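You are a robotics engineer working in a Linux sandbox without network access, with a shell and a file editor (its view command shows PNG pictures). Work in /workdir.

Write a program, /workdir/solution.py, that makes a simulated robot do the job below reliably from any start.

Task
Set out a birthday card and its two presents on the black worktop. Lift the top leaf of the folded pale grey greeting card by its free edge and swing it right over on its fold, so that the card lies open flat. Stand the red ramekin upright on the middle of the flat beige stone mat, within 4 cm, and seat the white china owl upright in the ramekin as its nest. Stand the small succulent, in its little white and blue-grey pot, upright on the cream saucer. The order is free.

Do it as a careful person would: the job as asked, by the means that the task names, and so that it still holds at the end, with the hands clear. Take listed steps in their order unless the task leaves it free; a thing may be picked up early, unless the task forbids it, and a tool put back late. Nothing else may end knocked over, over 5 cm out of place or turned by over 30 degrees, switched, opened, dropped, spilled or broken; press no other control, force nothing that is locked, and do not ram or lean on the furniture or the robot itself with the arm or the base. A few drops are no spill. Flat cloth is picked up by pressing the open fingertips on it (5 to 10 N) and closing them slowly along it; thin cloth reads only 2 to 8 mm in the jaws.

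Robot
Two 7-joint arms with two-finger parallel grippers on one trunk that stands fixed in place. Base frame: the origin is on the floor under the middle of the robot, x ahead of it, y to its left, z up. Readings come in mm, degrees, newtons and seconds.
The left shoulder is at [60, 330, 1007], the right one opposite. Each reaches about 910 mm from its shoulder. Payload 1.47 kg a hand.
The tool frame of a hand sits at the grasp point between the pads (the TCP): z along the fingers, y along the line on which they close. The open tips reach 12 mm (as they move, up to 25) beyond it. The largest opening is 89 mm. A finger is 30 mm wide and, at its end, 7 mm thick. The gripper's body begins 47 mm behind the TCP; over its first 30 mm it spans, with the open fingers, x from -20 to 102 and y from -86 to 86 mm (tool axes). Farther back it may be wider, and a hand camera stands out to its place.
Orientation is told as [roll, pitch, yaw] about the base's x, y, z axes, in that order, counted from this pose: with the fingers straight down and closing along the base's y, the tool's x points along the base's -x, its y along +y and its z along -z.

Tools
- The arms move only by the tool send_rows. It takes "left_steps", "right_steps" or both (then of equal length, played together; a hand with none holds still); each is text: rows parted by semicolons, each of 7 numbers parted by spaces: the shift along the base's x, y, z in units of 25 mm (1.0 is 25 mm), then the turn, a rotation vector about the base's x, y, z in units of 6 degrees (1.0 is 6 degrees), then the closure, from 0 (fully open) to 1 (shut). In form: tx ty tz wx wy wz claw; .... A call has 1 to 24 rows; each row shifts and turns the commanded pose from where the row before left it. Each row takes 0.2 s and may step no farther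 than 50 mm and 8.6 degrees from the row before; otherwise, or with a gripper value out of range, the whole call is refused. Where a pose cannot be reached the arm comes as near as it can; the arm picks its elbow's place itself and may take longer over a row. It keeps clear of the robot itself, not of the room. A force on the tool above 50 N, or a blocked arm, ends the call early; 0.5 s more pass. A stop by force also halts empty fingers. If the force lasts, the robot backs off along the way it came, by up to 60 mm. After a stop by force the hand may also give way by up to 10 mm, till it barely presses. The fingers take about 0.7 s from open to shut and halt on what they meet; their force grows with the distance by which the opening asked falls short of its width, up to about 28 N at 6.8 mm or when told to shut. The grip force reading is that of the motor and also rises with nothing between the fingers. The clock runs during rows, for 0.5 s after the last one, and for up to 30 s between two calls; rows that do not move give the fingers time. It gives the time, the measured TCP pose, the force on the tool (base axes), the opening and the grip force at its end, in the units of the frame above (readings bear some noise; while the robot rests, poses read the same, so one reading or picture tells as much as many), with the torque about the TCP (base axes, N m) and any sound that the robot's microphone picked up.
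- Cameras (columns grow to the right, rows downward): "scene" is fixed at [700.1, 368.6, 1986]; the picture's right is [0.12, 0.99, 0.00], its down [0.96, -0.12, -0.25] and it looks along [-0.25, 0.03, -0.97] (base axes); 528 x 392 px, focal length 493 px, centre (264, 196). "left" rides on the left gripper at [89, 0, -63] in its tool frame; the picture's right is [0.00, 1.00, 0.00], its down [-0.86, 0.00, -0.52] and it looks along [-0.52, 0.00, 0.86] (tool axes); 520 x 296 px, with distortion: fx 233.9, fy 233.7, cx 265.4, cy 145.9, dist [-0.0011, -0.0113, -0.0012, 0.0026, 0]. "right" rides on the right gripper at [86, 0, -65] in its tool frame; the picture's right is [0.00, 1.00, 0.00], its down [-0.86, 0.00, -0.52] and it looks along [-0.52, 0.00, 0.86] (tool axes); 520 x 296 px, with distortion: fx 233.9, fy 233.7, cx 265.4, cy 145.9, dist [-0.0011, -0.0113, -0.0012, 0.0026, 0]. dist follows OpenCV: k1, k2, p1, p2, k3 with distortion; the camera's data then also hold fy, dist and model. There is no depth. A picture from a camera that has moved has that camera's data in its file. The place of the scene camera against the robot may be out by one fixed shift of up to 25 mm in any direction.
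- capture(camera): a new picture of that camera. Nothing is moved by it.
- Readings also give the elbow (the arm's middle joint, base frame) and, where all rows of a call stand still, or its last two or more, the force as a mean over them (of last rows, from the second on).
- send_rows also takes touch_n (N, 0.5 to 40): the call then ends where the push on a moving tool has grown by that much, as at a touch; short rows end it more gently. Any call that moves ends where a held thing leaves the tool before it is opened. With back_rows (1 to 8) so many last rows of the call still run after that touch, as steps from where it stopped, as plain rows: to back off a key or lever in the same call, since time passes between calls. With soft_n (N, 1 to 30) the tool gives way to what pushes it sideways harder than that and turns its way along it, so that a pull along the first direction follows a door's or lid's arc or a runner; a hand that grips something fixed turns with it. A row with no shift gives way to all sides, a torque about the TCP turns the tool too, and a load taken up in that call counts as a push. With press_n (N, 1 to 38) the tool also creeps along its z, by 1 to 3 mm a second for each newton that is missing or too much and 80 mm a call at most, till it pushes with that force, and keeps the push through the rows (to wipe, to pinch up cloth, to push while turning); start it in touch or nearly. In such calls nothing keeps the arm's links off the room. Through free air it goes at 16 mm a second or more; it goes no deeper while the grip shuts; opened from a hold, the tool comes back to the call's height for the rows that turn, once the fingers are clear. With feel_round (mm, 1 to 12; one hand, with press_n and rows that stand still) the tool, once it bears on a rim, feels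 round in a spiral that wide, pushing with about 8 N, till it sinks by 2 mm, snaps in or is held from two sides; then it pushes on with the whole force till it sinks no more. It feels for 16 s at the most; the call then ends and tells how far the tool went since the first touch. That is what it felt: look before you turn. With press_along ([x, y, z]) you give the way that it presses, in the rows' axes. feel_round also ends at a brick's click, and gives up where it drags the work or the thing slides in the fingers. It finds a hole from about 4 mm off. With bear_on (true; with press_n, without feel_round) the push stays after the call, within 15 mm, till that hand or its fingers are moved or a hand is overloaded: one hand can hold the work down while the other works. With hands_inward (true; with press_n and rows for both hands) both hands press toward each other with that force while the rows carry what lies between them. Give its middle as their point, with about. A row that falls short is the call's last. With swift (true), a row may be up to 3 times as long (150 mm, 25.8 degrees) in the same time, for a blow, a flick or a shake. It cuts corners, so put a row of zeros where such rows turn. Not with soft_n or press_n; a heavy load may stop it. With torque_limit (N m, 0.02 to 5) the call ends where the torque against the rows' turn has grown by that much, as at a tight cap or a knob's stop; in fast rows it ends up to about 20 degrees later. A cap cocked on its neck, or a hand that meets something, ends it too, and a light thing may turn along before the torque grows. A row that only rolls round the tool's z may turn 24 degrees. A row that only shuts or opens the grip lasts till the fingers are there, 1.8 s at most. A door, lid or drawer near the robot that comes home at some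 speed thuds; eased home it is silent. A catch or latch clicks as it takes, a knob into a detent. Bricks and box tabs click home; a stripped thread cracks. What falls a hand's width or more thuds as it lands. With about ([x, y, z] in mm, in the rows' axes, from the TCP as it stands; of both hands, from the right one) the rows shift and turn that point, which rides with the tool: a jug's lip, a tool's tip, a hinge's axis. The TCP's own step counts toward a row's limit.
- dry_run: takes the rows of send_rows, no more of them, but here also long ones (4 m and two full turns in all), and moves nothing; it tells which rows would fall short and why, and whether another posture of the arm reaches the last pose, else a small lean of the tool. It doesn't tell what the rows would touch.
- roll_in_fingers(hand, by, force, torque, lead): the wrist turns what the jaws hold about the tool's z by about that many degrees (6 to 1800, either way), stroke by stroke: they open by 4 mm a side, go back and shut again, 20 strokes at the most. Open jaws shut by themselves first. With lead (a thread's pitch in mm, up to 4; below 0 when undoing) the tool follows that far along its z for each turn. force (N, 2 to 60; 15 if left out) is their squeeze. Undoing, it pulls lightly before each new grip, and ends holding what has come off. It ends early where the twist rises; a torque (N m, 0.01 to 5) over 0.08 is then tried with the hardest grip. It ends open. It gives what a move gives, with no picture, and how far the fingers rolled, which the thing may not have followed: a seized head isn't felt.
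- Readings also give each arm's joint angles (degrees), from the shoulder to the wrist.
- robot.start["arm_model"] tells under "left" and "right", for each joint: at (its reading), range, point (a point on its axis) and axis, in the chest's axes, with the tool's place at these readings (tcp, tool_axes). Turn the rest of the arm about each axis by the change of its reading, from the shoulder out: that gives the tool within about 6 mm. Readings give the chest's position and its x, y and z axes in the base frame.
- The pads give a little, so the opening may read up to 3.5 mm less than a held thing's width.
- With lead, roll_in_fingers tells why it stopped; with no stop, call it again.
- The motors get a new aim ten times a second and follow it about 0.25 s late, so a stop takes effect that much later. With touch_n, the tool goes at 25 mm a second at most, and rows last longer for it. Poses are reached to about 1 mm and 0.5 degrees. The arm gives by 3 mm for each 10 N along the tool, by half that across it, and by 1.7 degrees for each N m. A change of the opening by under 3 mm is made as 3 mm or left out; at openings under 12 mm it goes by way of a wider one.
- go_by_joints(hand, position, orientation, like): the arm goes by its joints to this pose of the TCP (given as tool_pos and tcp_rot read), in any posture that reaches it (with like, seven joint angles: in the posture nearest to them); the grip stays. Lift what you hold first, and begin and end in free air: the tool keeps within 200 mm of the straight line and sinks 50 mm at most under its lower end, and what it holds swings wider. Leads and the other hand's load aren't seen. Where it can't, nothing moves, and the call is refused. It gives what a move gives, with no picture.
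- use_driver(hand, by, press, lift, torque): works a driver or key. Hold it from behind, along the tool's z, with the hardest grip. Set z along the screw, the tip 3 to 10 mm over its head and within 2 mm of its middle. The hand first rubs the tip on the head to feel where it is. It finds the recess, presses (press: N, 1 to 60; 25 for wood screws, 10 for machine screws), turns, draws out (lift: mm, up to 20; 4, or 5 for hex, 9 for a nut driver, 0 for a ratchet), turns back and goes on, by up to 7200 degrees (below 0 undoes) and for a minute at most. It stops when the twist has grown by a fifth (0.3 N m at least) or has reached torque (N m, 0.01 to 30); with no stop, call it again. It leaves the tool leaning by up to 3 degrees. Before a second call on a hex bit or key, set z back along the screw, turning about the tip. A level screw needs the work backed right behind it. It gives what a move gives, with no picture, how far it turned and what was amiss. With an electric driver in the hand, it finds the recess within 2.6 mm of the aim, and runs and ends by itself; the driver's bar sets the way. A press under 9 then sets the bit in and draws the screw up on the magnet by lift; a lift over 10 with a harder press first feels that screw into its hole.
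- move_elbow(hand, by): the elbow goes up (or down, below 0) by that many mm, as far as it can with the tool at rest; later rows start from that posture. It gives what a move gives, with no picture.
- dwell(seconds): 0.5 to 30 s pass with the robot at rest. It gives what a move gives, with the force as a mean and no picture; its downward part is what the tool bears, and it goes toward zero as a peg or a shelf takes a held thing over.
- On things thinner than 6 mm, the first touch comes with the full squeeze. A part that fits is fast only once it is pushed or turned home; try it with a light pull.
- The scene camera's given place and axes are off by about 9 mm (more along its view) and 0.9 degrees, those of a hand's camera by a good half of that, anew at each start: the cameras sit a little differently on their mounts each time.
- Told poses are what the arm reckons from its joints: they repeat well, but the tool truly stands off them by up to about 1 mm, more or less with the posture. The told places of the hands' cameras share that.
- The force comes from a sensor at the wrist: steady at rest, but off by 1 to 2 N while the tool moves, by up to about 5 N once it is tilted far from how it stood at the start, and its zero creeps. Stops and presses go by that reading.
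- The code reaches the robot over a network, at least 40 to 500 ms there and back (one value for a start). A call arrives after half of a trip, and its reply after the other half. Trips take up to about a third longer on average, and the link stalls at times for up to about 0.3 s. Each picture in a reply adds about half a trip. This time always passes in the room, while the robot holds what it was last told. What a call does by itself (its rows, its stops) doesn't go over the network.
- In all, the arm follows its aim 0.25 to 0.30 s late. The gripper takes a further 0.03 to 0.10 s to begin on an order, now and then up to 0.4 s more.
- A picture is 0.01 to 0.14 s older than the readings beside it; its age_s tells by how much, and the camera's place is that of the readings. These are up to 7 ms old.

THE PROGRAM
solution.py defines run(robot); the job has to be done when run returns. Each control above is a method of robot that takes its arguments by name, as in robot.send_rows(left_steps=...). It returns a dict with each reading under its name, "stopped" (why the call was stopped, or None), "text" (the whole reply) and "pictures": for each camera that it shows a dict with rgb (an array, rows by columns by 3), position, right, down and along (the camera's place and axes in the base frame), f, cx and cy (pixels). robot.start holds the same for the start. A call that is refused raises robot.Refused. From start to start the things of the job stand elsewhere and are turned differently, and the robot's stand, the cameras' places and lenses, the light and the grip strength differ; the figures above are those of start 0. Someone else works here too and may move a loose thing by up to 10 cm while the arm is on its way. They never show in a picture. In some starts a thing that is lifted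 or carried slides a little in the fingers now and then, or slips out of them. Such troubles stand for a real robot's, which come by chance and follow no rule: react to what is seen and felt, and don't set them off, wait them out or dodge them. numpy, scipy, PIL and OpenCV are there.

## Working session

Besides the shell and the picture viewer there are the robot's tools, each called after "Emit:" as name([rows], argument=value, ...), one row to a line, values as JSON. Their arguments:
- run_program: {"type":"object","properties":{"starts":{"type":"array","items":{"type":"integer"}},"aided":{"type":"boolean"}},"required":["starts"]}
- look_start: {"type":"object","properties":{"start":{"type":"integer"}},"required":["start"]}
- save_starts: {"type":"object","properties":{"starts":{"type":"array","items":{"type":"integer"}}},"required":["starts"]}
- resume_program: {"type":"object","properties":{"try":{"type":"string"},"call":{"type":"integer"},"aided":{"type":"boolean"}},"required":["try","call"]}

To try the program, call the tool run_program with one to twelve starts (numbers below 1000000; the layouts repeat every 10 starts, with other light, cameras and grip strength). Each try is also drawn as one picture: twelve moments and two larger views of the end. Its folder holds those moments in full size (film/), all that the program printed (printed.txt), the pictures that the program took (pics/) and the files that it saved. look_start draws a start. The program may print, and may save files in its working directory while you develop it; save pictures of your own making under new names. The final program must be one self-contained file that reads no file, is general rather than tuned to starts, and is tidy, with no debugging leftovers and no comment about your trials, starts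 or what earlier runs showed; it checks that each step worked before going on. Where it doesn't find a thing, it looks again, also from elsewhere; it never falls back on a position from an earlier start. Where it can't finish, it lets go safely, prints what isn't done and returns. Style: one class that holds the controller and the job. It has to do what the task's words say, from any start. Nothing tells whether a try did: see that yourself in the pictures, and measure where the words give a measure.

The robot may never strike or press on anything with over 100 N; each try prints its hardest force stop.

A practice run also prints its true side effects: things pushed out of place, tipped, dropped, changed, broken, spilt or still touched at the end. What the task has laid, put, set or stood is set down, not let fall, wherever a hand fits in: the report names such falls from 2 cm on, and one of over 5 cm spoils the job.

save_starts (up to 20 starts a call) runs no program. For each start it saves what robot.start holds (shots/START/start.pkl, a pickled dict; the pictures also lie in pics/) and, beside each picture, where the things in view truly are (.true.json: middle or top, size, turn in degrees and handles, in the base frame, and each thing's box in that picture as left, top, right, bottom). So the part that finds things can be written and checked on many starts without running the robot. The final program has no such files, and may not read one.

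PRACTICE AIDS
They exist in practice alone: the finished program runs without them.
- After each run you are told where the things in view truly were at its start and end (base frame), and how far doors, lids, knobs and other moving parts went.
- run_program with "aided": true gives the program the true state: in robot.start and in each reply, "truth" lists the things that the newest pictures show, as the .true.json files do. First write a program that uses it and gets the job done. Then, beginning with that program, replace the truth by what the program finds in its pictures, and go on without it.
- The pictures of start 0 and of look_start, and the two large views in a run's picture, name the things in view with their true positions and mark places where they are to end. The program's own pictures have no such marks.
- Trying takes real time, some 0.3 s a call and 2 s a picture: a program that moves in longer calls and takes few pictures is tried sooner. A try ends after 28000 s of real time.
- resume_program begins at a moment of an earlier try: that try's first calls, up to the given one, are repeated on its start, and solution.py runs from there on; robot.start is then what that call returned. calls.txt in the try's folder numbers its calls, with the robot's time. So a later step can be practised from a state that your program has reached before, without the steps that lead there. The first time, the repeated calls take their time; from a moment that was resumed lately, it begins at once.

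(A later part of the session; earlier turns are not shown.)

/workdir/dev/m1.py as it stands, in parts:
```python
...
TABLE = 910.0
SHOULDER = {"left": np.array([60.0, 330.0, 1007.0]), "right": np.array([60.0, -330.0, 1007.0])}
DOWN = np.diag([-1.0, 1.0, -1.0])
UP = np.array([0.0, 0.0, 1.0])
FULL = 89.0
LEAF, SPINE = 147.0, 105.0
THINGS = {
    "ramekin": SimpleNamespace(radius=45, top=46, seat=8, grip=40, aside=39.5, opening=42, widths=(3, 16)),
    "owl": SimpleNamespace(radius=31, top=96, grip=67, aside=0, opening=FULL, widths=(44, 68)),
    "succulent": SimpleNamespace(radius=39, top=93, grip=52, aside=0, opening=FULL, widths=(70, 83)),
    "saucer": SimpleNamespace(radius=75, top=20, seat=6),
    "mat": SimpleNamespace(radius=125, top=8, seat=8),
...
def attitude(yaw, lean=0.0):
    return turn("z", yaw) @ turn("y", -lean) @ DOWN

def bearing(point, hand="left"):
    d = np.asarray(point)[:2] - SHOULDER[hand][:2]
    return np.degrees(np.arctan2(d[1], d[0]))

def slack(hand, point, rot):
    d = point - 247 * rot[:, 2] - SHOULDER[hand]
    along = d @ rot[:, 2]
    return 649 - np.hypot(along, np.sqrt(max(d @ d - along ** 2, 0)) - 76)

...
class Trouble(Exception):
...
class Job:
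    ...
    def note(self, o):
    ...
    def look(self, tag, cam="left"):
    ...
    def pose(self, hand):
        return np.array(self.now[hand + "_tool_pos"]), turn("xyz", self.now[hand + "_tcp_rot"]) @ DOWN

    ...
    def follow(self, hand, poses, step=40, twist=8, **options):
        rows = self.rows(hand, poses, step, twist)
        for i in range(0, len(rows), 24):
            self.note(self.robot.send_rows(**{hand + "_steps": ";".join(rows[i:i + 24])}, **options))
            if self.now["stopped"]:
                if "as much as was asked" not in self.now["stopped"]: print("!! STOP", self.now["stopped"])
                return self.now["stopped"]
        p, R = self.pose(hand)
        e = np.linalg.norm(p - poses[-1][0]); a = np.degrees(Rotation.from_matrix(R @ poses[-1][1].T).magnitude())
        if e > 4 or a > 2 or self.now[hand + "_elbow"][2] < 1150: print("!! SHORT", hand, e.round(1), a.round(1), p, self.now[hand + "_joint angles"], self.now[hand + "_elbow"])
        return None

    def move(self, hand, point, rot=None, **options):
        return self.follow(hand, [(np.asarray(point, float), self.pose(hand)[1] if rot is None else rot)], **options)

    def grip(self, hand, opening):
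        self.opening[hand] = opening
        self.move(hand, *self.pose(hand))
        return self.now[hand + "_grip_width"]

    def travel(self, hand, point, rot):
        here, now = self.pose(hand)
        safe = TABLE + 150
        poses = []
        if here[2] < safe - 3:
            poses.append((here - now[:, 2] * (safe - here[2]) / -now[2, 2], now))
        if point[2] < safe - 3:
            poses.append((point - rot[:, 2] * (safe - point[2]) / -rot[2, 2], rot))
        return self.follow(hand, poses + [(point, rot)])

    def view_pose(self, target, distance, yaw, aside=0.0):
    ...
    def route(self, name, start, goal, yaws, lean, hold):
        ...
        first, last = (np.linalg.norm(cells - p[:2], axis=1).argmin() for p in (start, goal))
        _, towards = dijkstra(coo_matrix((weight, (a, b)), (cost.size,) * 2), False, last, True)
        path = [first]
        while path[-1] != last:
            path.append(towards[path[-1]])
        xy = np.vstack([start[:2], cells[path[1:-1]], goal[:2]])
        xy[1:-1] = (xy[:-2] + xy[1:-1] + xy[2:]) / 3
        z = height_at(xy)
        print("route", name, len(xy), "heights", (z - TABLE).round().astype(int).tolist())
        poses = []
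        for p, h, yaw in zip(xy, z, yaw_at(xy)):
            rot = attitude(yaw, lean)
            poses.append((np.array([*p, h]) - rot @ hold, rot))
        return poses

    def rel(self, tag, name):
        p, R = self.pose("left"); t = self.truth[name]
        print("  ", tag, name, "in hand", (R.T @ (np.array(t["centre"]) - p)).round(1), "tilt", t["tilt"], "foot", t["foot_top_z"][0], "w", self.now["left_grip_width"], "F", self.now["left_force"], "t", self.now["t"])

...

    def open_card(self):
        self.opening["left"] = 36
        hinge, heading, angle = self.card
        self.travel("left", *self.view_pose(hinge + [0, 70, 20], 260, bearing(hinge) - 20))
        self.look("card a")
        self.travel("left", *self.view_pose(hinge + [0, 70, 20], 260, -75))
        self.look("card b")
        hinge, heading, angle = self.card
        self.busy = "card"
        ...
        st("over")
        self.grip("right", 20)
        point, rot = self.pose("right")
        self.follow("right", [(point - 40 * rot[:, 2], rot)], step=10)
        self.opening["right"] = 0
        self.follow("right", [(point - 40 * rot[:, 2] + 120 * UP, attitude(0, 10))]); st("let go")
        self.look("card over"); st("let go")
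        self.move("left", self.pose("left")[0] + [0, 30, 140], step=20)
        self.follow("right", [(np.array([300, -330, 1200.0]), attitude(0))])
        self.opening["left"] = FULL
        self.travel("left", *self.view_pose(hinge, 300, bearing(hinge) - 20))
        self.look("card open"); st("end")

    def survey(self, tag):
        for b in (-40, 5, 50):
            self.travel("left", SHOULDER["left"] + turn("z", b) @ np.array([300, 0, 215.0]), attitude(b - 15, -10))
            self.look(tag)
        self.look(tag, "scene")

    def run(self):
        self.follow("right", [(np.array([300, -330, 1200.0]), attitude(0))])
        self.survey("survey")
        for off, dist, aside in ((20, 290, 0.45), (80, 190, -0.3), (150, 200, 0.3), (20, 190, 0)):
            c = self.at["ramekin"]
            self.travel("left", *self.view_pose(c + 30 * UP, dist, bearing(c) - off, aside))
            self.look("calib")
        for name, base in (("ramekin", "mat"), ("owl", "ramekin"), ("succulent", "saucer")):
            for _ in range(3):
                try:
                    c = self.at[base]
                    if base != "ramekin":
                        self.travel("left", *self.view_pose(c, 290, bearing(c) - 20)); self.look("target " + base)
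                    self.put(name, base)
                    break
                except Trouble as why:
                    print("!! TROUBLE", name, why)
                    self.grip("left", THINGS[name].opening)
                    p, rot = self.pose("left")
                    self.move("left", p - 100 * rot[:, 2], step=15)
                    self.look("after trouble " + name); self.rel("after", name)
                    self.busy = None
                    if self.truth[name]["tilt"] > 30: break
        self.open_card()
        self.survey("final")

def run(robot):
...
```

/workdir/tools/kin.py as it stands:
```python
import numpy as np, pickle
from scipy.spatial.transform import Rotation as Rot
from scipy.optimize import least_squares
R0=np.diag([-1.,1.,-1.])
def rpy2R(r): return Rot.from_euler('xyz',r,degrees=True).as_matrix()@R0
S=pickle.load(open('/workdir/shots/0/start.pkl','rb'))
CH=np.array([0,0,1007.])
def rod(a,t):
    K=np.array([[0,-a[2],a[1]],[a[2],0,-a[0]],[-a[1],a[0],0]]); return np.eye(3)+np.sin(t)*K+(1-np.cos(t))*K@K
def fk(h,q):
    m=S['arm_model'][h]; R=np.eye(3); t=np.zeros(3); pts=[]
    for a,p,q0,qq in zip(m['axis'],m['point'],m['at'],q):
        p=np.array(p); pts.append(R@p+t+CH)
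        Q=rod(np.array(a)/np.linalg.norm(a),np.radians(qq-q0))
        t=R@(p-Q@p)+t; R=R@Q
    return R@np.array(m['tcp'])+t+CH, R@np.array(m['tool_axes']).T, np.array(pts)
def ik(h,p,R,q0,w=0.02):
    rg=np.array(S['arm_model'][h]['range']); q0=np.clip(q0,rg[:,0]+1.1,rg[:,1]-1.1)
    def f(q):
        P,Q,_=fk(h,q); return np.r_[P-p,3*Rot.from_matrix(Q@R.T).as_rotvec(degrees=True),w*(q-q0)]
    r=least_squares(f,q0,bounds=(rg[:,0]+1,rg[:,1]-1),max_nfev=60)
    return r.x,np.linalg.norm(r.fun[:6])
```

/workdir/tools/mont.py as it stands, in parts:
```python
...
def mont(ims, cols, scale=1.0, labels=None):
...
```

View /workdir/runs/007_start20/film.png

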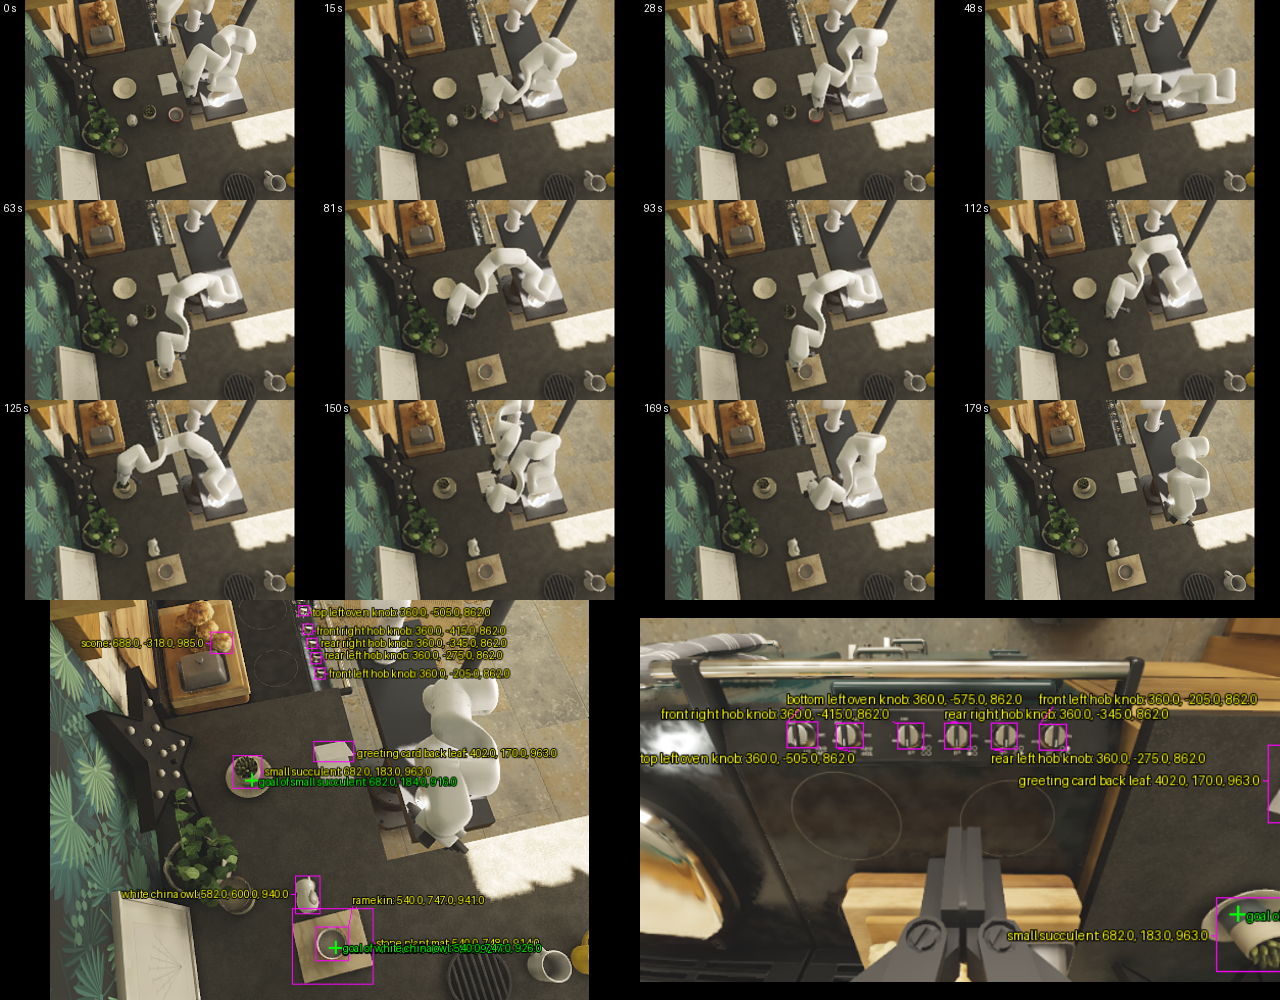

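```bash
cd /workdir && python3 -c "
import pickle,numpy as np
for s in (20,21,24):
    L=pickle.load(open(f'runs/007_start{s}/log.pkl','rb'))
    print('start',s)
    for e in L:
        if e['cam']!='left': continue
        st=e['state']; p=np.array(st['left_tool_pos']); b=np.degrees(np.arctan2(p[1]-330,p[0]-60))
        print(f\"{e['tag'][:16]:16s} d={np.hypot(p[0]-60,p[1]-330):4.0f} z={p[2]:5.0f} b={b:4.0f}\",np.round(st['left_tcp_rot']).astype(int),np.round(st['left_joint angles']).astype(int),np.round(st['left_elbow']).astype(int))
"
```

```text
start 20
start            d= 317 z= 1227 b=  15 [0 0 0] [-75 -32  35  94  19 112 143] [  58  210 1279]
survey           d= 299 z= 1222 b= -40 [  0  10 -55] [-51 -43  46  88  25 126 126] [ -20  172 1246]
survey           d= 300 z= 1223 b=   5 [  0  10 -10] [-74 -30  43  89  15 120 141] [  63  210 1279]
survey           d= 300 z= 1222 b=  50 [ 0 10 35] [-89 -21  29  90   6 117 155] [  85  268 1297]
calib            d= 318 z= 1117 b=  -2 [ 0  0 -3] [-68 -49  41 118  30 101 144] [  20  135 1229]
calib            d= 416 z= 1061 b=  16 [  0   0 -63] [-68 -18  44 114  13  79  89] [  73  266 1297]
calib            d= 327 z= 1059 b=  25 [   0    0 -133] [-51 -32  20 129  11  81  11] [   2  229 1281]
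calib            d= 370 z= 1061 b=  16 [ 0  0 -3] [-83 -38  49 121  27  87 134] [  81  174 1259]
target mat       d= 591 z= 1107 b=  43 [-1 -5 21] [-81  31  59  67 -25  90 172] [ 130  495 1245]
hover ramekin    d= 346 z= 1050 b=  11 [ 0  0 -8] [-79 -46  47 126  32  89 130] [  62  141 1237]
between ramekin  d= 346 z=  950 b=  11 [ 0  0 -8] [-78 -46  56 140  38  74 128] [  64  135 1232]
after trouble ra d= 346 z= 1050 b=  11 [ 0  0 -8] [-79 -45  47 126  31  89 130] [  61  142 1238]
target mat       d= 590 z= 1108 b=  43 [ 0 -5 21] [-82  32  61  67 -27  91 173] [ 130  498 1243]
hover ramekin    d= 319 z= 1049 b=   1 [  0   0 -39] [-136   39  148  131  -20   84  161] [ -29  454 1263]
between ramekin  d= 319 z=  949 b=   1 [  0   0 -39] [-137   38  141  146  -24   67  162] [ -26  454 1263]
carry ramekin    d= 319 z=  978 b=   1 [ -1   0 -39] [-137   38  143  142  -22   73  161] [ -27  453 1264]
carry ramekin    d= 612 z=  980 b=  38 [0 0 1] [-176  -49  108   74   46   87  119] [ 294  362 1188]
placed ramekin   d= 611 z= 1013 b=  38 [0 0 1] [-175  -60   90   68   61  101  114] [ 316  362 1156]
hover owl        d= 611 z= 1016 b=  38 [0 0 1] [-176  -59   90   67   61  101  115] [ 315  363 1157]
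between owl      d= 620 z=  980 b=   8 [  0 -10 -17] [-138  -60   89   84   69   89  120] [ 282  198 1155]
carry owl        d= 617 z= 1007 b=   8 [  0 -10 -17] [-138  -58   88   82   67   91  122] [ 278  203 1164]
carry owl        d= 636 z= 1049 b=  35 [  0 -10  -3] [-176  -57   90   65   68  100  114] [ 308  364 1168]
carry owl        d= 636 z= 1049 b=  35 [  0 -10  -3] [-175  -57   89   66   68   99  114] [ 308  361 1168]
carry owl        d= 636 z= 1050 b=  35 [  0 -10  -3] [-176  -57   90   66   68   99  114] [ 308  363 1169]
placed owl       d= 631 z= 1062 b=  35 [  1 -10  -3] [-175  -52   93   66   63   97  114] [ 297  363 1183]
target saucer    d= 594 z= 1105 b= -11 [  0  -5 -33] [-126  -51   87   63   59  106  132] [ 236  178 1193]
hover succulent  d= 487 z= 1061 b=   8 [  0 -10 -18] [-111  -52   67  106   57   93  114] [ 184  143 1203]
between succulen d= 504 z=  962 b=   7 [  0 -10 -18] [-112  -57   77  114   64   83  112] [ 198  127 1176]
carry succulent  d= 504 z=  992 b=   7 [  0 -10 -18] [-112  -56   74  112   62   86  113] [ 196  131 1182]
carry succulent  d= 639 z= 1000 b= -13 [  0 -10 -38] [-122  -58   92   76   67   90  124] [ 236  145 1160]
placed succulent d= 623 z= 1068 b= -13 [  0 -10 -38] [-124  -53   90   70   63   97  126] [ 233  165 1185]
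card a           d= 346 z= 1103 b= -19 [  0   0 -50] [-71 -59  47 115  42 108 104] [  20   97 1187]
card b           d= 352 z= 1104 b= -18 [  0   0 -75] [-67 -53  49 114  38 104  83] [  12  118 1211]
card near        d= 341 z= 1017 b=  -4 [-58   0   0] [-96 -24  59 131  58 111 128] [ 115  239 1285]
card raised      d= 353 z= 1011 b=  -3 [-40   0   0] [-93 -35  57 128  55 106 130] [ 112  187 1263]
card held        d= 357 z=  932 b=  -9 [-40   0   0] [-89 -38  65 139  64  96 127] [ 106  165 1251]
card over        d= 357 z=  932 b=  -9 [-40   0   0] [-89 -38  65 139  64  96 127] [ 106  165 1251]
card open        d= 358 z= 1121 b= -28 [  0   0 -50] [-66 -59  48 110  43 111 113] [   0  103 1190]
final            d= 300 z= 1222 b= -40 [  0  10 -55] [-62 -51  44  86  32 132 115] [  -3  131 1220]
final            d= 301 z= 1222 b=   5 [  0  10 -10] [-90 -39  47  88  22 124 130] [  99  175 1258]
final            d= 300 z= 1222 b=  50 [ 0 10 35] [-110  -27   40   90   12  119  145] [ 124  251 1287]
start 21
start            d= 333 z= 1220 b=  27 [0 0 0] [-51 -22  16  95   6 106 146] [  34  274 1298]
survey           d= 300 z= 1222 b= -40 [  0  10 -55] [-31 -32  44  89  16 120 140] [ -26  236 1276]
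survey           d= 300 z= 1223 b=   5 [  0  10 -10] [-48 -22  31  90   7 118 153] [  36  263 1296]
survey           d= 300 z= 1222 b=  50 [ 0 10 35] [-64 -18  11  90   1 117 162] [  51  288 1302]
calib            d= 297 z= 1117 b= -16 [  0   0 -16] [-42 -46  34 121  23  99 152] [ -54  190 1244]
calib            d= 396 z= 1061 b=   4 [  0   0 -75] [-36 -19  27 118   8  78  93] [  34  282 1300]
calib            d= 306 z= 1060 b=  13 [   0    0 -145] [-24 -34   8 132   4  82  17] [ -49  274 1278]
calib            d= 349 z= 1059 b=   4 [  0   0 -15] [-53 -34  37 125  20  83 141] [   8  209 1274]
target mat       d= 545 z= 1111 b=  36 [ 0  0 15] [-65  18  37  74 -10  91 165] [ 144  434 1273]
hover ramekin    d= 325 z= 1050 b=  -2 [  0   0 -20] [-50 -41  37 130  24  85 137] [ -18  186 1255]
between ramekin  d= 326 z=  950 b=  -2 [  0   0 -20] [-49 -39  44 144  28  69 136] [ -15  189 1258]
carry ramekin    d= 324 z=  978 b=  -2 [ -1   0 -20] [-49 -40  41 141  27  74 136] [ -18  189 1257]
carry ramekin    d= 554 z=  979 b=  32 [0 0 0] [-67  20  42  95 -15  71 158] [ 146  443 1269]
placed ramekin   d= 553 z= 1062 b=  32 [0 0 0] [-64  19  40  82 -12  84 156] [ 149  433 1272]
hover owl        d= 490 z= 1077 b=  15 [  0   0 -10] [-58   3  44  96  -2  81 156] [ 119  355 1298]
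between owl      d= 490 z=  977 b=  15 [  0   0 -10] [-63   6  49 111  -4  66 158] [ 125  368 1295]
after trouble ow d= 490 z= 1077 b=  15 [  0   0 -10] [-61   4  48  96  -2  82 157] [ 120  358 1297]
hover owl        d= 428 z= 1077 b=  17 [ 0  0 -8] [-67 -15  44 110  10  81 146] [  79  282 1300]
between owl      d= 428 z=  977 b=  17 [ 0  0 -8] [-65 -12  45 124   9  65 147] [  84  292 1301]
carry owl        d= 427 z= 1007 b=  17 [ 0  0 -8] [-65 -13  44 120  10  70 147] [  80  286 1301]
carry owl        d= 576 z= 1049 b=  35 [0 0 0] [-64  25  40  76 -16  85 154] [ 160  459 1256]
placed owl       d= 577 z= 1093 b=  35 [0 0 0] [-59  26  36  66 -15  93 153] [ 173  457 1251]
target saucer    d= 616 z= 1108 b= -31 [  0  -5 -53] [  1  37  55  56 -29  94 172] [ 259  283 1223]
hover succulent  d= 469 z= 1060 b=  -2 [  0 -10 -28] [-54 -15  48 114  18  68 141] [  67  274 1299]
between succulen d= 485 z=  963 b=  -2 [  0 -10 -28] [-54  -5  54 123  10  51 146] [  99  311 1302]
carry succulent  d= 484 z=  992 b=  -3 [  0 -10 -28] [-53  -8  52 120  13  56 145] [  88  299 1302]
carry succulent  d= 662 z=  999 b= -33 [  0 -10 -58] [  0  41  51  69 -29  74 169] [ 278  289 1206]
placed succulent d= 647 z= 1068 b= -32 [  0 -10 -58] [  0  38  52  63 -26  82 167] [ 264  287 1220]
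card a           d= 366 z= 1103 b= -26 [  0   0 -56] [-32 -32  41 115  21  90 129] [ -26  236 1276]
card b           d= 371 z= 1105 b= -25 [  0   0 -75] [-28 -28  40 114  17  89 113] [ -17  252 1284]
card near        d= 348 z= 1018 b= -12 [-58   0   0] [-41 -16  18 137  55  94 140] [  44  295 1302]
card raised      d= 358 z= 1011 b= -10 [-40   0   0] [-42 -22  24 134  46  85 147] [  27  272 1297]
card held        d= 369 z=  932 b= -17 [-40   0   0] [-40 -18  33 144  53  71 144] [  41  277 1299]
card over        d= 368 z=  932 b= -17 [-40   0   0] [-40 -18  33 144  53  71 144] [  40  277 1299]
card open        d= 386 z= 1121 b= -34 [  0   0 -56] [-29 -29  47 108  20  92 139] [ -17  243 1281]
final            d= 300 z= 1222 b= -40 [  0  10 -55] [-28 -30  43  90  15 120 141] [ -24  246 1280]
final            d= 300 z= 1223 b=   5 [  0  10 -10] [-45 -21  29  90   6 118 154] [  34  269 1297]
final            d= 299 z= 1222 b=  50 [ 0 10 35] [-60 -18   9  90   0 117 163] [  47  290 1302]
start 24
start            d= 209 z= 1210 b=  15 [0 0 0] [-49 -45  15 110  11 114 145] [ -42  191 1250]
survey           d= 300 z= 1222 b= -40 [  0  10 -55] [-36 -34  45  89  18 121 136] [ -26  222 1271]
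survey           d= 300 z= 1222 b=   5 [  0  10 -10] [-54 -23  34  90   8 118 151] [  41  254 1294]
survey           d= 300 z= 1222 b=  50 [ 0 10 35] [-69 -19  15  91   1 117 160] [  56  282 1301]
calib            d= 371 z= 1116 b=   3 [ 0  0 -1] [-54 -27  38 112  16  91 160] [  29  233 1287]
calib            d= 473 z= 1061 b=  19 [  0   0 -61] [-51  -1  32 102   1  79 100] [ 106  343 1301]
calib            d= 383 z= 1060 b=  26 [   0    0 -131] [-49 -20  19 120   7  79  17] [  38  280 1300]
calib            d= 427 z= 1060 b=  19 [0 0 0] [-67 -14  43 112  10  79 152] [  80  284 1300]
target mat       d= 630 z= 1102 b=  45 [  0 -10  22] [-67  29  33  63 -13  83 164] [ 156  485 1242]
hover ramekin    d= 387 z= 1048 b=  15 [  0 -10  -6] [-63 -33  36 130  26  71 137] [  32  205 1276]
between ramekin  d= 403 z=  950 b=  14 [  0 -10  -6] [-65 -26  45 140  29  54 137] [  52  227 1286]
carry ramekin    d= 402 z=  979 b=  14 [ -1 -10  -6] [-64 -28  42 137  28  59 137] [  46  222 1284]
carry ramekin    d= 664 z=  981 b=  40 [  0 -10  -2] [-67  39  38  69 -18  71 146] [ 176  516 1209]
carry ramekin    d= 664 z=  980 b=  40 [  0 -10  -2] [-67  39  38  70 -17  70 146] [ 175  516 1209]
placed ramekin   d= 651 z= 1059 b=  41 [  0 -10  -2] [-65  36  36  60 -14  82 143] [ 176  503 1219]
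hover owl        d= 582 z= 1072 b=  19 [  0 -20  -7] [-68   9  50  98   2  58 152] [ 128  390 1291]
between owl      d= 613 z=  978 b=  18 [  0 -20  -8] [-62  20  47 103  -8  45 158] [ 158  431 1269]
carry owl        d= 612 z= 1006 b=  17 [  0 -20  -7] [-61  18  47 100  -6  49 158] [ 154  423 1274]
carry owl        d= 693 z= 1049 b=  43 [  0 -20  -2] [-68  41  38  58 -11  73 139] [ 173  524 1203]
placed owl       d= 669 z= 1088 b=  45 [  0 -20  -2] [-72  36  39  59  -8  77 137] [ 154  514 1221]
target saucer    d= 533 z= 1110 b= -33 [  0   0 -54] [-93 -28 104  77  27  95 141] [ 119  183 1259]
hover succulent  d= 491 z= 1063 b= -14 [  0   0 -39] [-89 -21  90  98  22  83 139] [ 111  225 1281]
between succulen d= 491 z=  961 b= -14 [  0   0 -39] [-92 -25  96 111  26  68 136] [ 116  205 1271]
carry succulent  d= 491 z=  992 b= -14 [  0   0 -39] [-90 -22  94 108  23  72 137] [ 112  215 1277]
carry succulent  d= 563 z=  999 b= -34 [  0   0 -59] [-95 -32 113  88  30  79 136] [ 124  161 1243]
placed succulent d= 563 z= 1068 b= -34 [  0   0 -59] [-99 -32 112  77  29  90 137] [ 135  169 1246]
card a           d= 345 z= 1104 b= -19 [  0   0 -50] [-39 -37  39 118  23  92 125] [ -30  215 1266]
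card b           d= 352 z= 1104 b= -18 [  0   0 -75] [-33 -32  36 117  18  90 104] [ -23  238 1278]
card near        d= 341 z= 1018 b=  -4 [-58   0   0] [-48 -12  18 133  50  97 136] [  64  310 1304]
card raised      d= 353 z= 1010 b=  -2 [-40   0   0] [-49 -18  24 131  42  88 143] [  47  283 1301]
card held        d= 357 z=  931 b= -10 [-40   0   0] [-46 -16  32 142  49  74 140] [  54  284 1301]
card over        d= 357 z=  931 b= -10 [-40   0   0] [-46 -16  32 142  49  74 140] [  54  284 1301]
card open        d= 359 z= 1120 b= -28 [  0   0 -50] [-34 -35  43 112  23  94 135] [ -31  225 1270]
final            d= 300 z= 1222 b= -40 [  0  10 -55] [-32 -32  44  89  17 121 139] [ -26  233 1275]
final            d= 300 z= 1221 b=   5 [  0  10 -10] [-49 -22  32  90   7 118 152] [  37  261 1296]
final            d= 299 z= 1222 b=  50 [ 0 10 35] [-65 -18  12  90   1 117 161] [  53  288 1302]
```

```bash
cd /workdir && cat > /tmp/t.py <<'E'
import sys; sys.path.insert(0,'tools')
from kin import *
def turn(a,d): return Rot.from_euler(a,d,degrees=True).as_matrix()
def att(y,l=0): return turn('z',y)@turn('y',-l)@R0
np.set_printoptions(suppress=True,precision=0,linewidth=200)
for d,z,l in ((300,1222,-10),(350,1200,0),(400,1170,0),(430,1170,0),(450,1150,0)):
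    for h,sy,q0 in (('left',330,[0,-10,0,90,0,90,150]),('right',-330,[0,-10,0,90,0,90,-150])):
        q,e=ik(h,np.array([60+d,sy,z]),att(-30,l),np.array(q0,float)); print(h,d,z,q,round(e,2))
# wander for resets
for q1 in ([-81,31,59,67,-25,90,172],[0,38,52,63,-26,82,167],[-79,-45,47,126,31,89,130],[-175,-60,90,68,61,101,114],[-99,-32,112,77,29,90,137]):
  for b in (-30,10,45):
    q2=np.array([-b,-8,0,90,0,98,150.]); q1=np.array(q1,float)
    P=np.array([fk('left',q1+(q2-q1)*t)[0] for t in np.linspace(0,1,21)])
    u=(P[-1]-P[0]); u/=np.linalg.norm(u); D=P-P[0]; dev=np.linalg.norm(D-np.outer(D@u,u),axis=1).max()
    print(P[0],P[-1],'dev',round(dev),'minz',round(P[:,2].min()),'maxx',round(P[:,0].max()))
E
python3 /tmp/t.py
```

```text
left 300 1222 [  0. -18.   3.  91.  -4. 116. 151.] 0.0
right 300 1222 [  -0.  -18.   -3.   91.    4.  116. -151.] 0.0
left 350 1200 [ -0. -19.  -0.  97.   0. 102. 150.] 0.0
right 350 1200 [   0.  -19.    0.   97.    0.  102. -150.] 0.0
left 400 1170 [ -0. -12.  -0.  96.   0.  96. 150.] 0.0
right 400 1170 [   0.  -12.    0.   96.    0.   96. -150.] 0.0
left 430 1170 [ -0.  -6.  -0.  90.   0.  96. 150.] 0.0
right 430 1170 [   0.   -6.    0.   90.    0.   96. -150.] 0.0
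left 450 1150 [ -0.  -3.  -0.  90.   0.  93. 150.] 0.0
right 450 1150 [   0.   -3.    0.   90.    0.   93. -150.] 0.0
[ 498.  727. 1106.] [ 420.  122. 1182.] dev 123 minz 1102 maxx 580
[ 498.  727. 1106.] [ 469.  402. 1182.] dev 55 minz 1102 maxx 532
[ 498.  727. 1106.] [ 354.  624. 1182.] dev 24 minz 1102 maxx 498
[ 608.  -13. 1061.] [ 420.  122. 1182.] dev 19 minz 1061 maxx 608
[ 608.  -13. 1061.] [ 469.  402. 1182.] dev 52 minz 1061 maxx 610
[ 608.  -13. 1061.] [ 354.  624. 1182.] dev 137 minz 1061 maxx 638
[ 397.  399. 1050.] [ 420.  122. 1182.] dev 40 minz 1050 maxx 420
[ 397.  399. 1050.] [ 469.  402. 1182.] dev 45 minz 1050 maxx 469
[ 397.  399. 1050.] [ 354.  624. 1182.] dev 57 minz 1050 maxx 398
[ 543.  703. 1007.] [ 420.  122. 1182.] dev 176 minz 1007 maxx 595
[ 543.  703. 1007.] [ 469.  402. 1182.] dev 128 minz 1007 maxx 572
[ 543.  703. 1007.] [ 354.  624. 1182.] dev 182 minz 1007 maxx 551
[ 526.   15. 1065.] [ 420.  122. 1182.] dev 90 minz 1065 maxx 526
[ 526.   15. 1065.] [ 469.  402. 1182.] dev 117 minz 1065 maxx 526
[ 526.   15. 1065.] [ 354.  624. 1182.] dev 136 minz 1065 maxx 539
```

```bash
cd /workdir && cat > tools/logs.py <<'E'
import pickle, cv2, numpy as np
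def load(path):
    L=pickle.load(open(path,'rb'))
    for e in L:
        e['pic']['rgb']=cv2.imdecode(e['png'],1)
    return L
E
python3 -c "
import sys; sys.path.insert(0,'tools')
from logs import *; from mont import mont
L=load('runs/007_start24/log.pkl')
S=[e for e in L if e['cam']=='left'][1:]
cv2.imwrite('view/a.png',mont([e['pic']['rgb'][...,::-1].copy() for e in S[:32]],4,0.75,[e['tag'] for e in S[:32]]))
"
```

```text
(no output)
```

View /workdir/view/a.png

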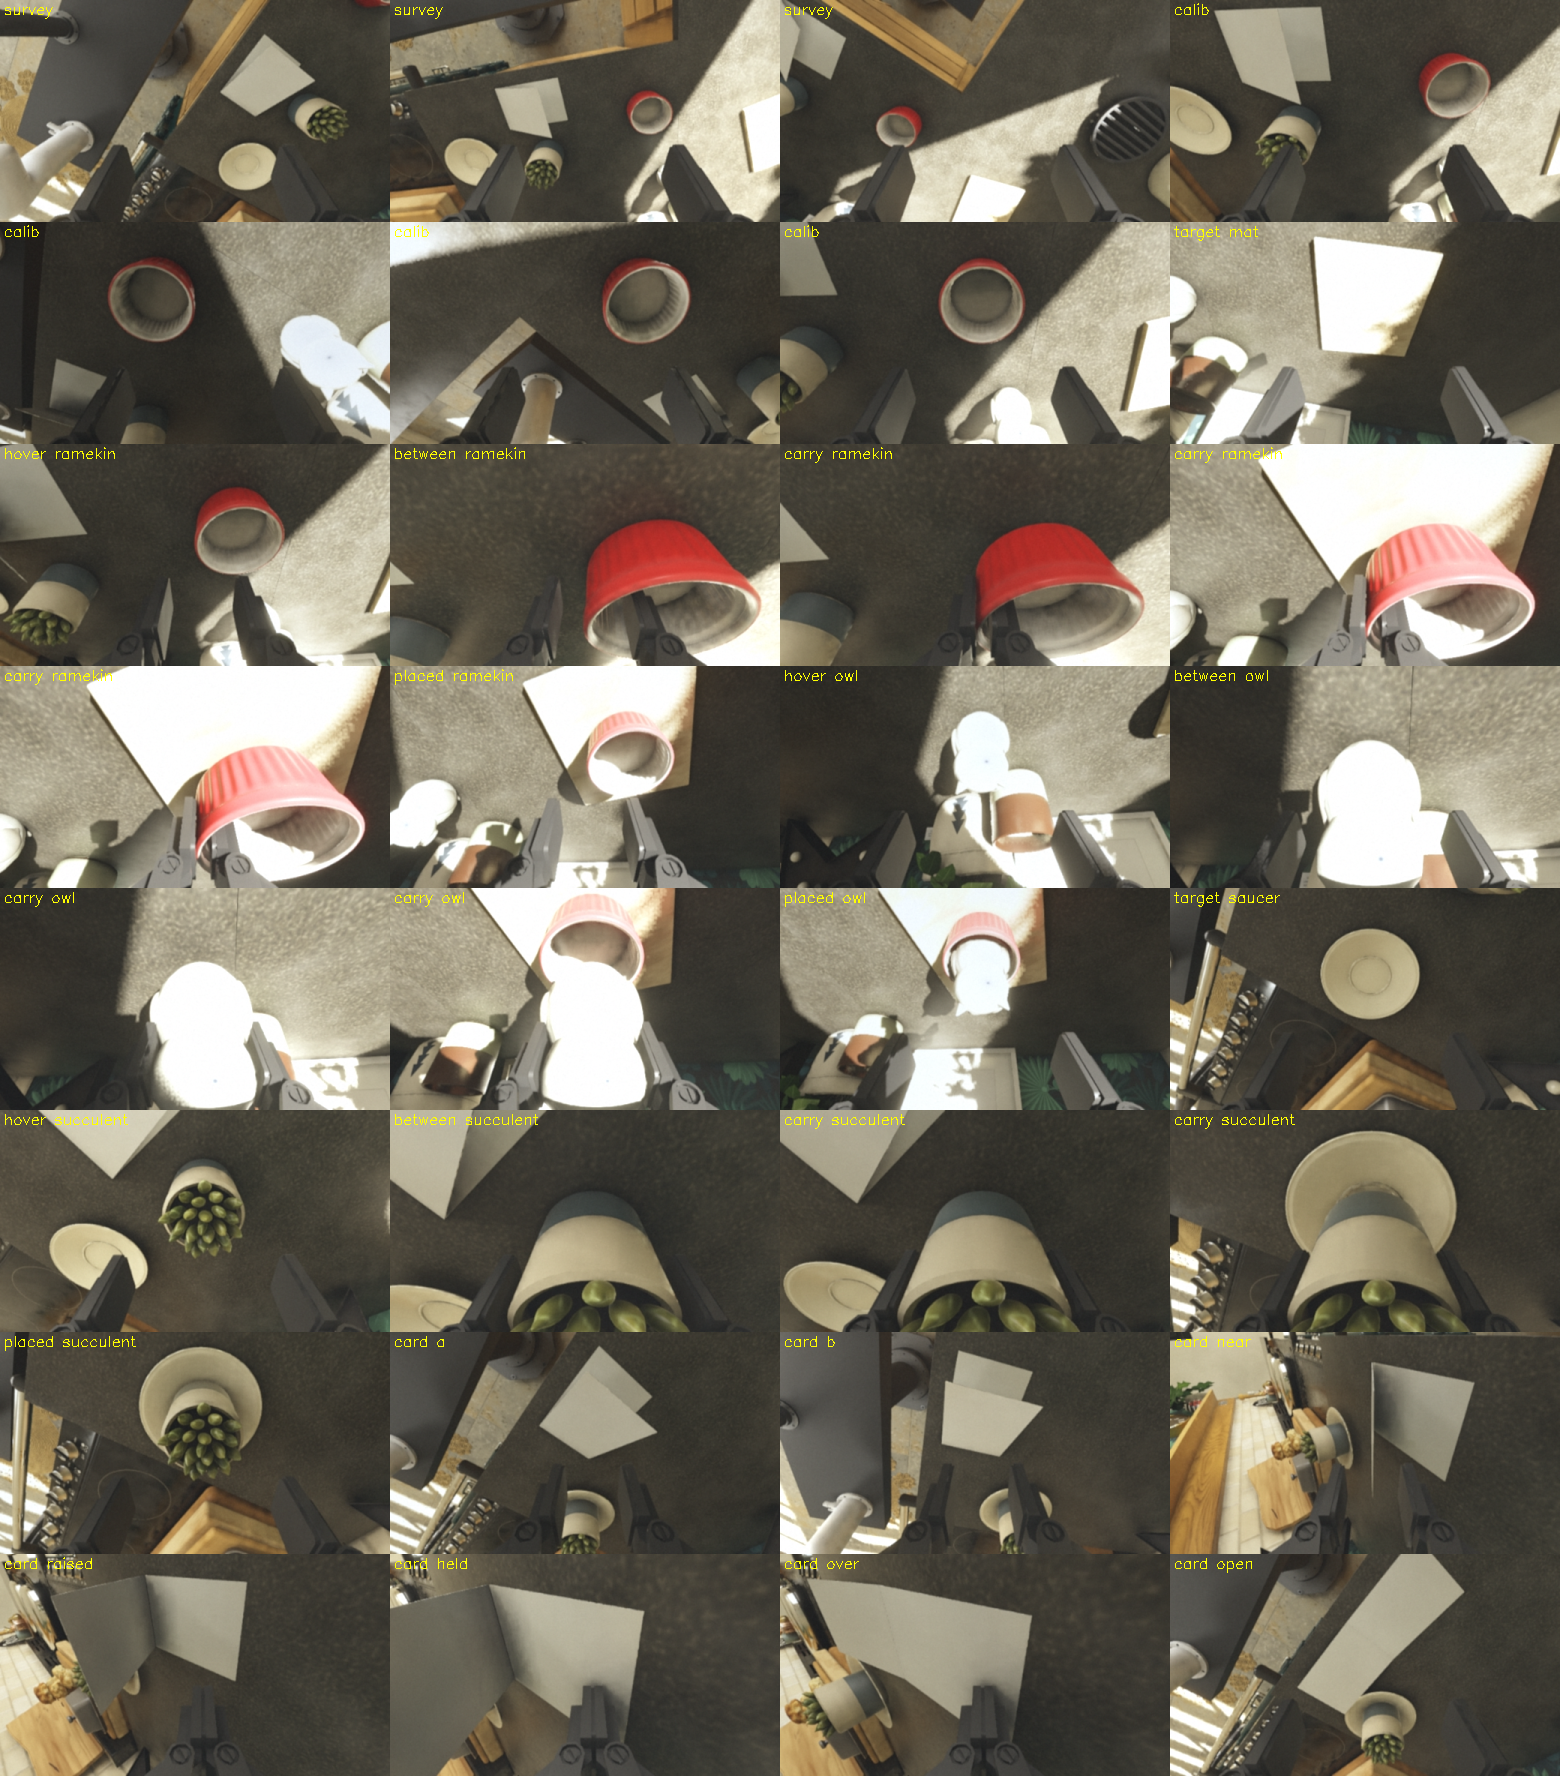

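```bash
cd /workdir && python3 - <<'E'
s=open('dev/m1.py').read()
# posture hub
s=s.replace('''    def travel(self, hand, point, rot):
        here, now = self.pose(hand)
        safe = TABLE + 150
        poses = []
        if here[2] < safe - 3:
            poses.append((here - now[:, 2] * (safe - here[2]) / -now[2, 2], now))
        if point[2] < safe - 3:
            poses.append((point - rot[:, 2] * (safe - point[2]) / -rot[2, 2], rot))
        return self.follow(hand, poses + [(point, rot)])
''','''    def rise(self, hand, height=TABLE + 150):
        here, now = self.pose(hand)
        if here[2] < height - 3:
            self.move(hand, here - now[:, 2] * (height - here[2]) / -now[2, 2], step=25)

    def rest(self, hand, heading):
        self.rise(hand)
        sign = 1 if hand == "left" else -1
        point = SHOULDER[hand] + turn("z", heading) @ np.array([380, 0, 190.0])
        t = self.now["t"]; q = self.now[hand + "_joint angles"]
        self.note(self.robot.go_by_joints(hand=hand, position=point.tolist(), orientation=[0, 0, heading - 30],
                                          like=[-sign * heading, -15, 0, 96, 0, 99, sign * 150]))
        print("rest", hand, np.round(q), "->", np.round(self.now[hand + "_joint angles"]), round(self.now["t"] - t, 1), self.now["stopped"])

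    def travel(self, hand, point, rot):
        if abs(self.now[hand + "_joint angles"][2]) > 35:
            self.rest(hand, bearing(point, hand))
        self.rise(hand)
        return self.follow(hand, [(point, rot)])
''')
s=s.replace('''self.now[hand + "_elbow"][2] < 1150: print("!! SHORT", hand, e.round(1), a.round(1), p, self.now[hand + "_joint angles"], self.now[hand + "_elbow"])
''','''False:
            print("!! SHORT", hand, e.round(1), a.round(1), p, self.now[hand + "_joint angles"], self.now[hand + "_elbow"])
            if e > 8: raise Trouble("short")
''')
s=s.replace('''        for b in (-40, 5, 50):
            self.travel("left", SHOULDER["left"] + turn("z", b) @ np.array([300, 0, 215.0]), attitude(b - 15, -10))''','''        for b in (-20, 18, 56):
            self.travel("left", SHOULDER["left"] + turn("z", b) @ np.array([310, 0, 225.0]), attitude(b - 15, 7))''')
s=s.replace('''        self.follow("right", [(np.array([300, -330, 1200.0]), attitude(0))])
        self.survey("survey")''','''        self.rest("right", 0)
        self.rest("left", -10)
        self.survey("survey")''')
i=s.index('    def open_card(self):'); j=s.index('    def survey(')
s=s[:i]+'''    def edge(self, angle, radius, tilt=None, skew=0, along=0):
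        hinge, heading, _ = self.card
        frame = turn("z", heading)
        point = hinge + frame @ turn("x", angle) @ np.array([along, radius, 0.0])
        return point, frame @ turn("x", (angle if tilt is None else tilt) - 90) @ turn("y", -skew) @ DOWN

    def st(self, tag):
        print("  ", tag, "leaf", self.truth["leaf"]["now"], self.truth["leaf"]["pivot"], self.truth["card"]["centre"], "hd", round(self.card[1], 1), "w", self.now["left_grip_width"], self.now["right_grip_width"], "t", self.now["t"])

    def lift_leaf(self):
        self.opening["left"] = 36
        point, rot = self.edge(self.card[2], LEAF + 55)
        self.follow("left", [(point + 80 * UP, rot), (point, rot)])
        was = self.card[0]
        self.look("card near"); self.st("near")
        if np.linalg.norm(was - self.card[0]) > 10: raise Trouble("card moved")
        angle = self.card[2]
        self.follow("left", [self.edge(angle, LEAF + 2)], step=15)
        self.look("card between"); self.st("between")
        if np.linalg.norm(was - self.card[0]) > 10: raise Trouble("card moved")
        self.busy = "card"
        self.grip("left", 0); self.st("pinch")
        hinge, heading, _ = self.card
        gap = self.at["saucer"][:2] - hinge[:2]
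        near = np.hypot(max(abs(gap[0]) - SPINE / 2, 0), max(abs(gap[1] + LEAF / 2) - LEAF / 2, 0)) - 75
        shift = np.array([-max(0, 14 - near), 0, 0])
        print("saucer gap", round(near, 1))
        for a in np.linspace(angle, 57, 4)[1:]:
            p, r = self.edge(a, LEAF + 3)
            self.follow("left", [(p + shift * (a - angle) / (57 - angle), r)], step=12); self.st("lift")
        self.grip("left", 28); self.st("let go")
        p, r = self.pose("left")
        self.follow("left", [(p - 50 * r[:, 2], r)], step=15)

    def swing_leaf(self):
        hinge, heading, angle = self.card
        frame = turn("z", heading)
        self.opening["left"] = 0
        rot = frame @ turn("x", -40) @ DOWN
        tip = hinge + frame @ np.array([12, 122, 0.0])
        self.follow("left", [(tip + frame @ np.array([0, 60, 100.0]), rot)])
        self.look("card raised"); self.st("raised")
        self.follow("left", [(tip + 8 * UP - 25 * rot[:, 2], rot)], step=25)
        self.move("left", self.pose("left")[0] - 16 * UP, step=1.5, touch_n=3)
        self.look("card held"); self.st("held")
        angle = self.card[2]
        edge = self.edge
        skew = next((s for s in (0, 15, 25, 35, 45) if slack("right", *edge(angle, LEAF + 2, 90, s, -15)) > 25 and slack("right", edge(angle, LEAF + 2, 90, s, -15)[0] - 60 * edge(angle, LEAF + 2, 90, s, -15)[1][:, 2], edge(angle, LEAF + 2, 90, s, -15)[1]) > 15), 45)
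        skew2 = next((s for s in (0, 15, 25, 35, 45) if slack("right", *edge(90, LEAF + 2, 90, s, -15)) > 25), 45)
        print("skews", skew, skew2)
        self.opening["right"] = 40
        point, rot = edge(angle, LEAF + 1, 90, skew, -15)
        self.rest("right", 45)
        self.follow("right", [(point - 60 * rot[:, 2], rot)])
        self.look("card right", "right")
        self.follow("right", [(point, rot)], step=15)
        self.follow("right", [edge(a, LEAF + 1, 90, s, -15) for a, s in zip(np.linspace(angle, 90, 7), np.linspace(skew, skew2, 7))][1:])
        self.grip("right", 0); self.st("pinched")
        self.follow("right", [edge(a, LEAF + 2, None, skew2, -15) for a in np.linspace(90, 158, 15)[1:]])
        self.st("over"); print(self.now["right_joint angles"], self.now["right_elbow"], self.now["left_joint angles"])
        self.grip("right", 20)
        point, rot = self.pose("right")
        self.follow("right", [(point - 40 * rot[:, 2], rot)], step=10)
        self.opening["right"] = 0
        self.follow("right", [(point - 40 * rot[:, 2] + 120 * UP, attitude(0, 10))]); self.st("let go")
        self.look("card over"); self.st("let go")
        self.move("left", self.pose("left")[0] + [0, 30, 140], step=20)
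        self.rest("right", 0)

    def open_card(self):
        for _ in range(5):
            hinge, heading, angle = self.card
            self.opening["left"] = FULL
            self.rest("left", bearing(hinge))
            self.travel("left", *self.view_pose(hinge + [0, 40, 20], 290, bearing(hinge) - 15))
            self.look("card a"); self.st("a")
            if self.card[2] > 174: return
            self.travel("left", *self.view_pose(hinge + [0, 40, 20], 290, -80))
            self.look("card b")
            try:
                if self.card[2] < 50: self.lift_leaf()
                elif self.card[2] < 100: self.swing_leaf()
                else: print("!! ANGLE", self.card); return
            except Trouble as why:
                print("!! TROUBLE card", why)
                self.grip("left", 36); self.rise("left"); self.rest("right", 0)

'''+s[j:]
s=s.replace('''        self.open_card()
        self.survey("final")''','''        self.open_card()
        self.survey("final")
        print("END", {n: (t["centre"], t.get("tilt")) for n, t in self.truth.items() if n in THINGS}, self.card)''')
s=s.replace('''        print("route", name, len(xy), "heights", (z - TABLE).round().astype(int).tolist())\n''','''        print("route", name, len(xy), "max height", (z - TABLE).max().round())\n''')
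s=s.replace('''"F", self.now["left_force"], "t", self.now["t"])''','''"F", self.now["left_force"], "t", self.now["t"], "j3", self.now["left_joint angles"][2])''')
open('dev/m2.py','w').write(s)
E
cp dev/m2.py solution.py
```

```text
(no output)
```

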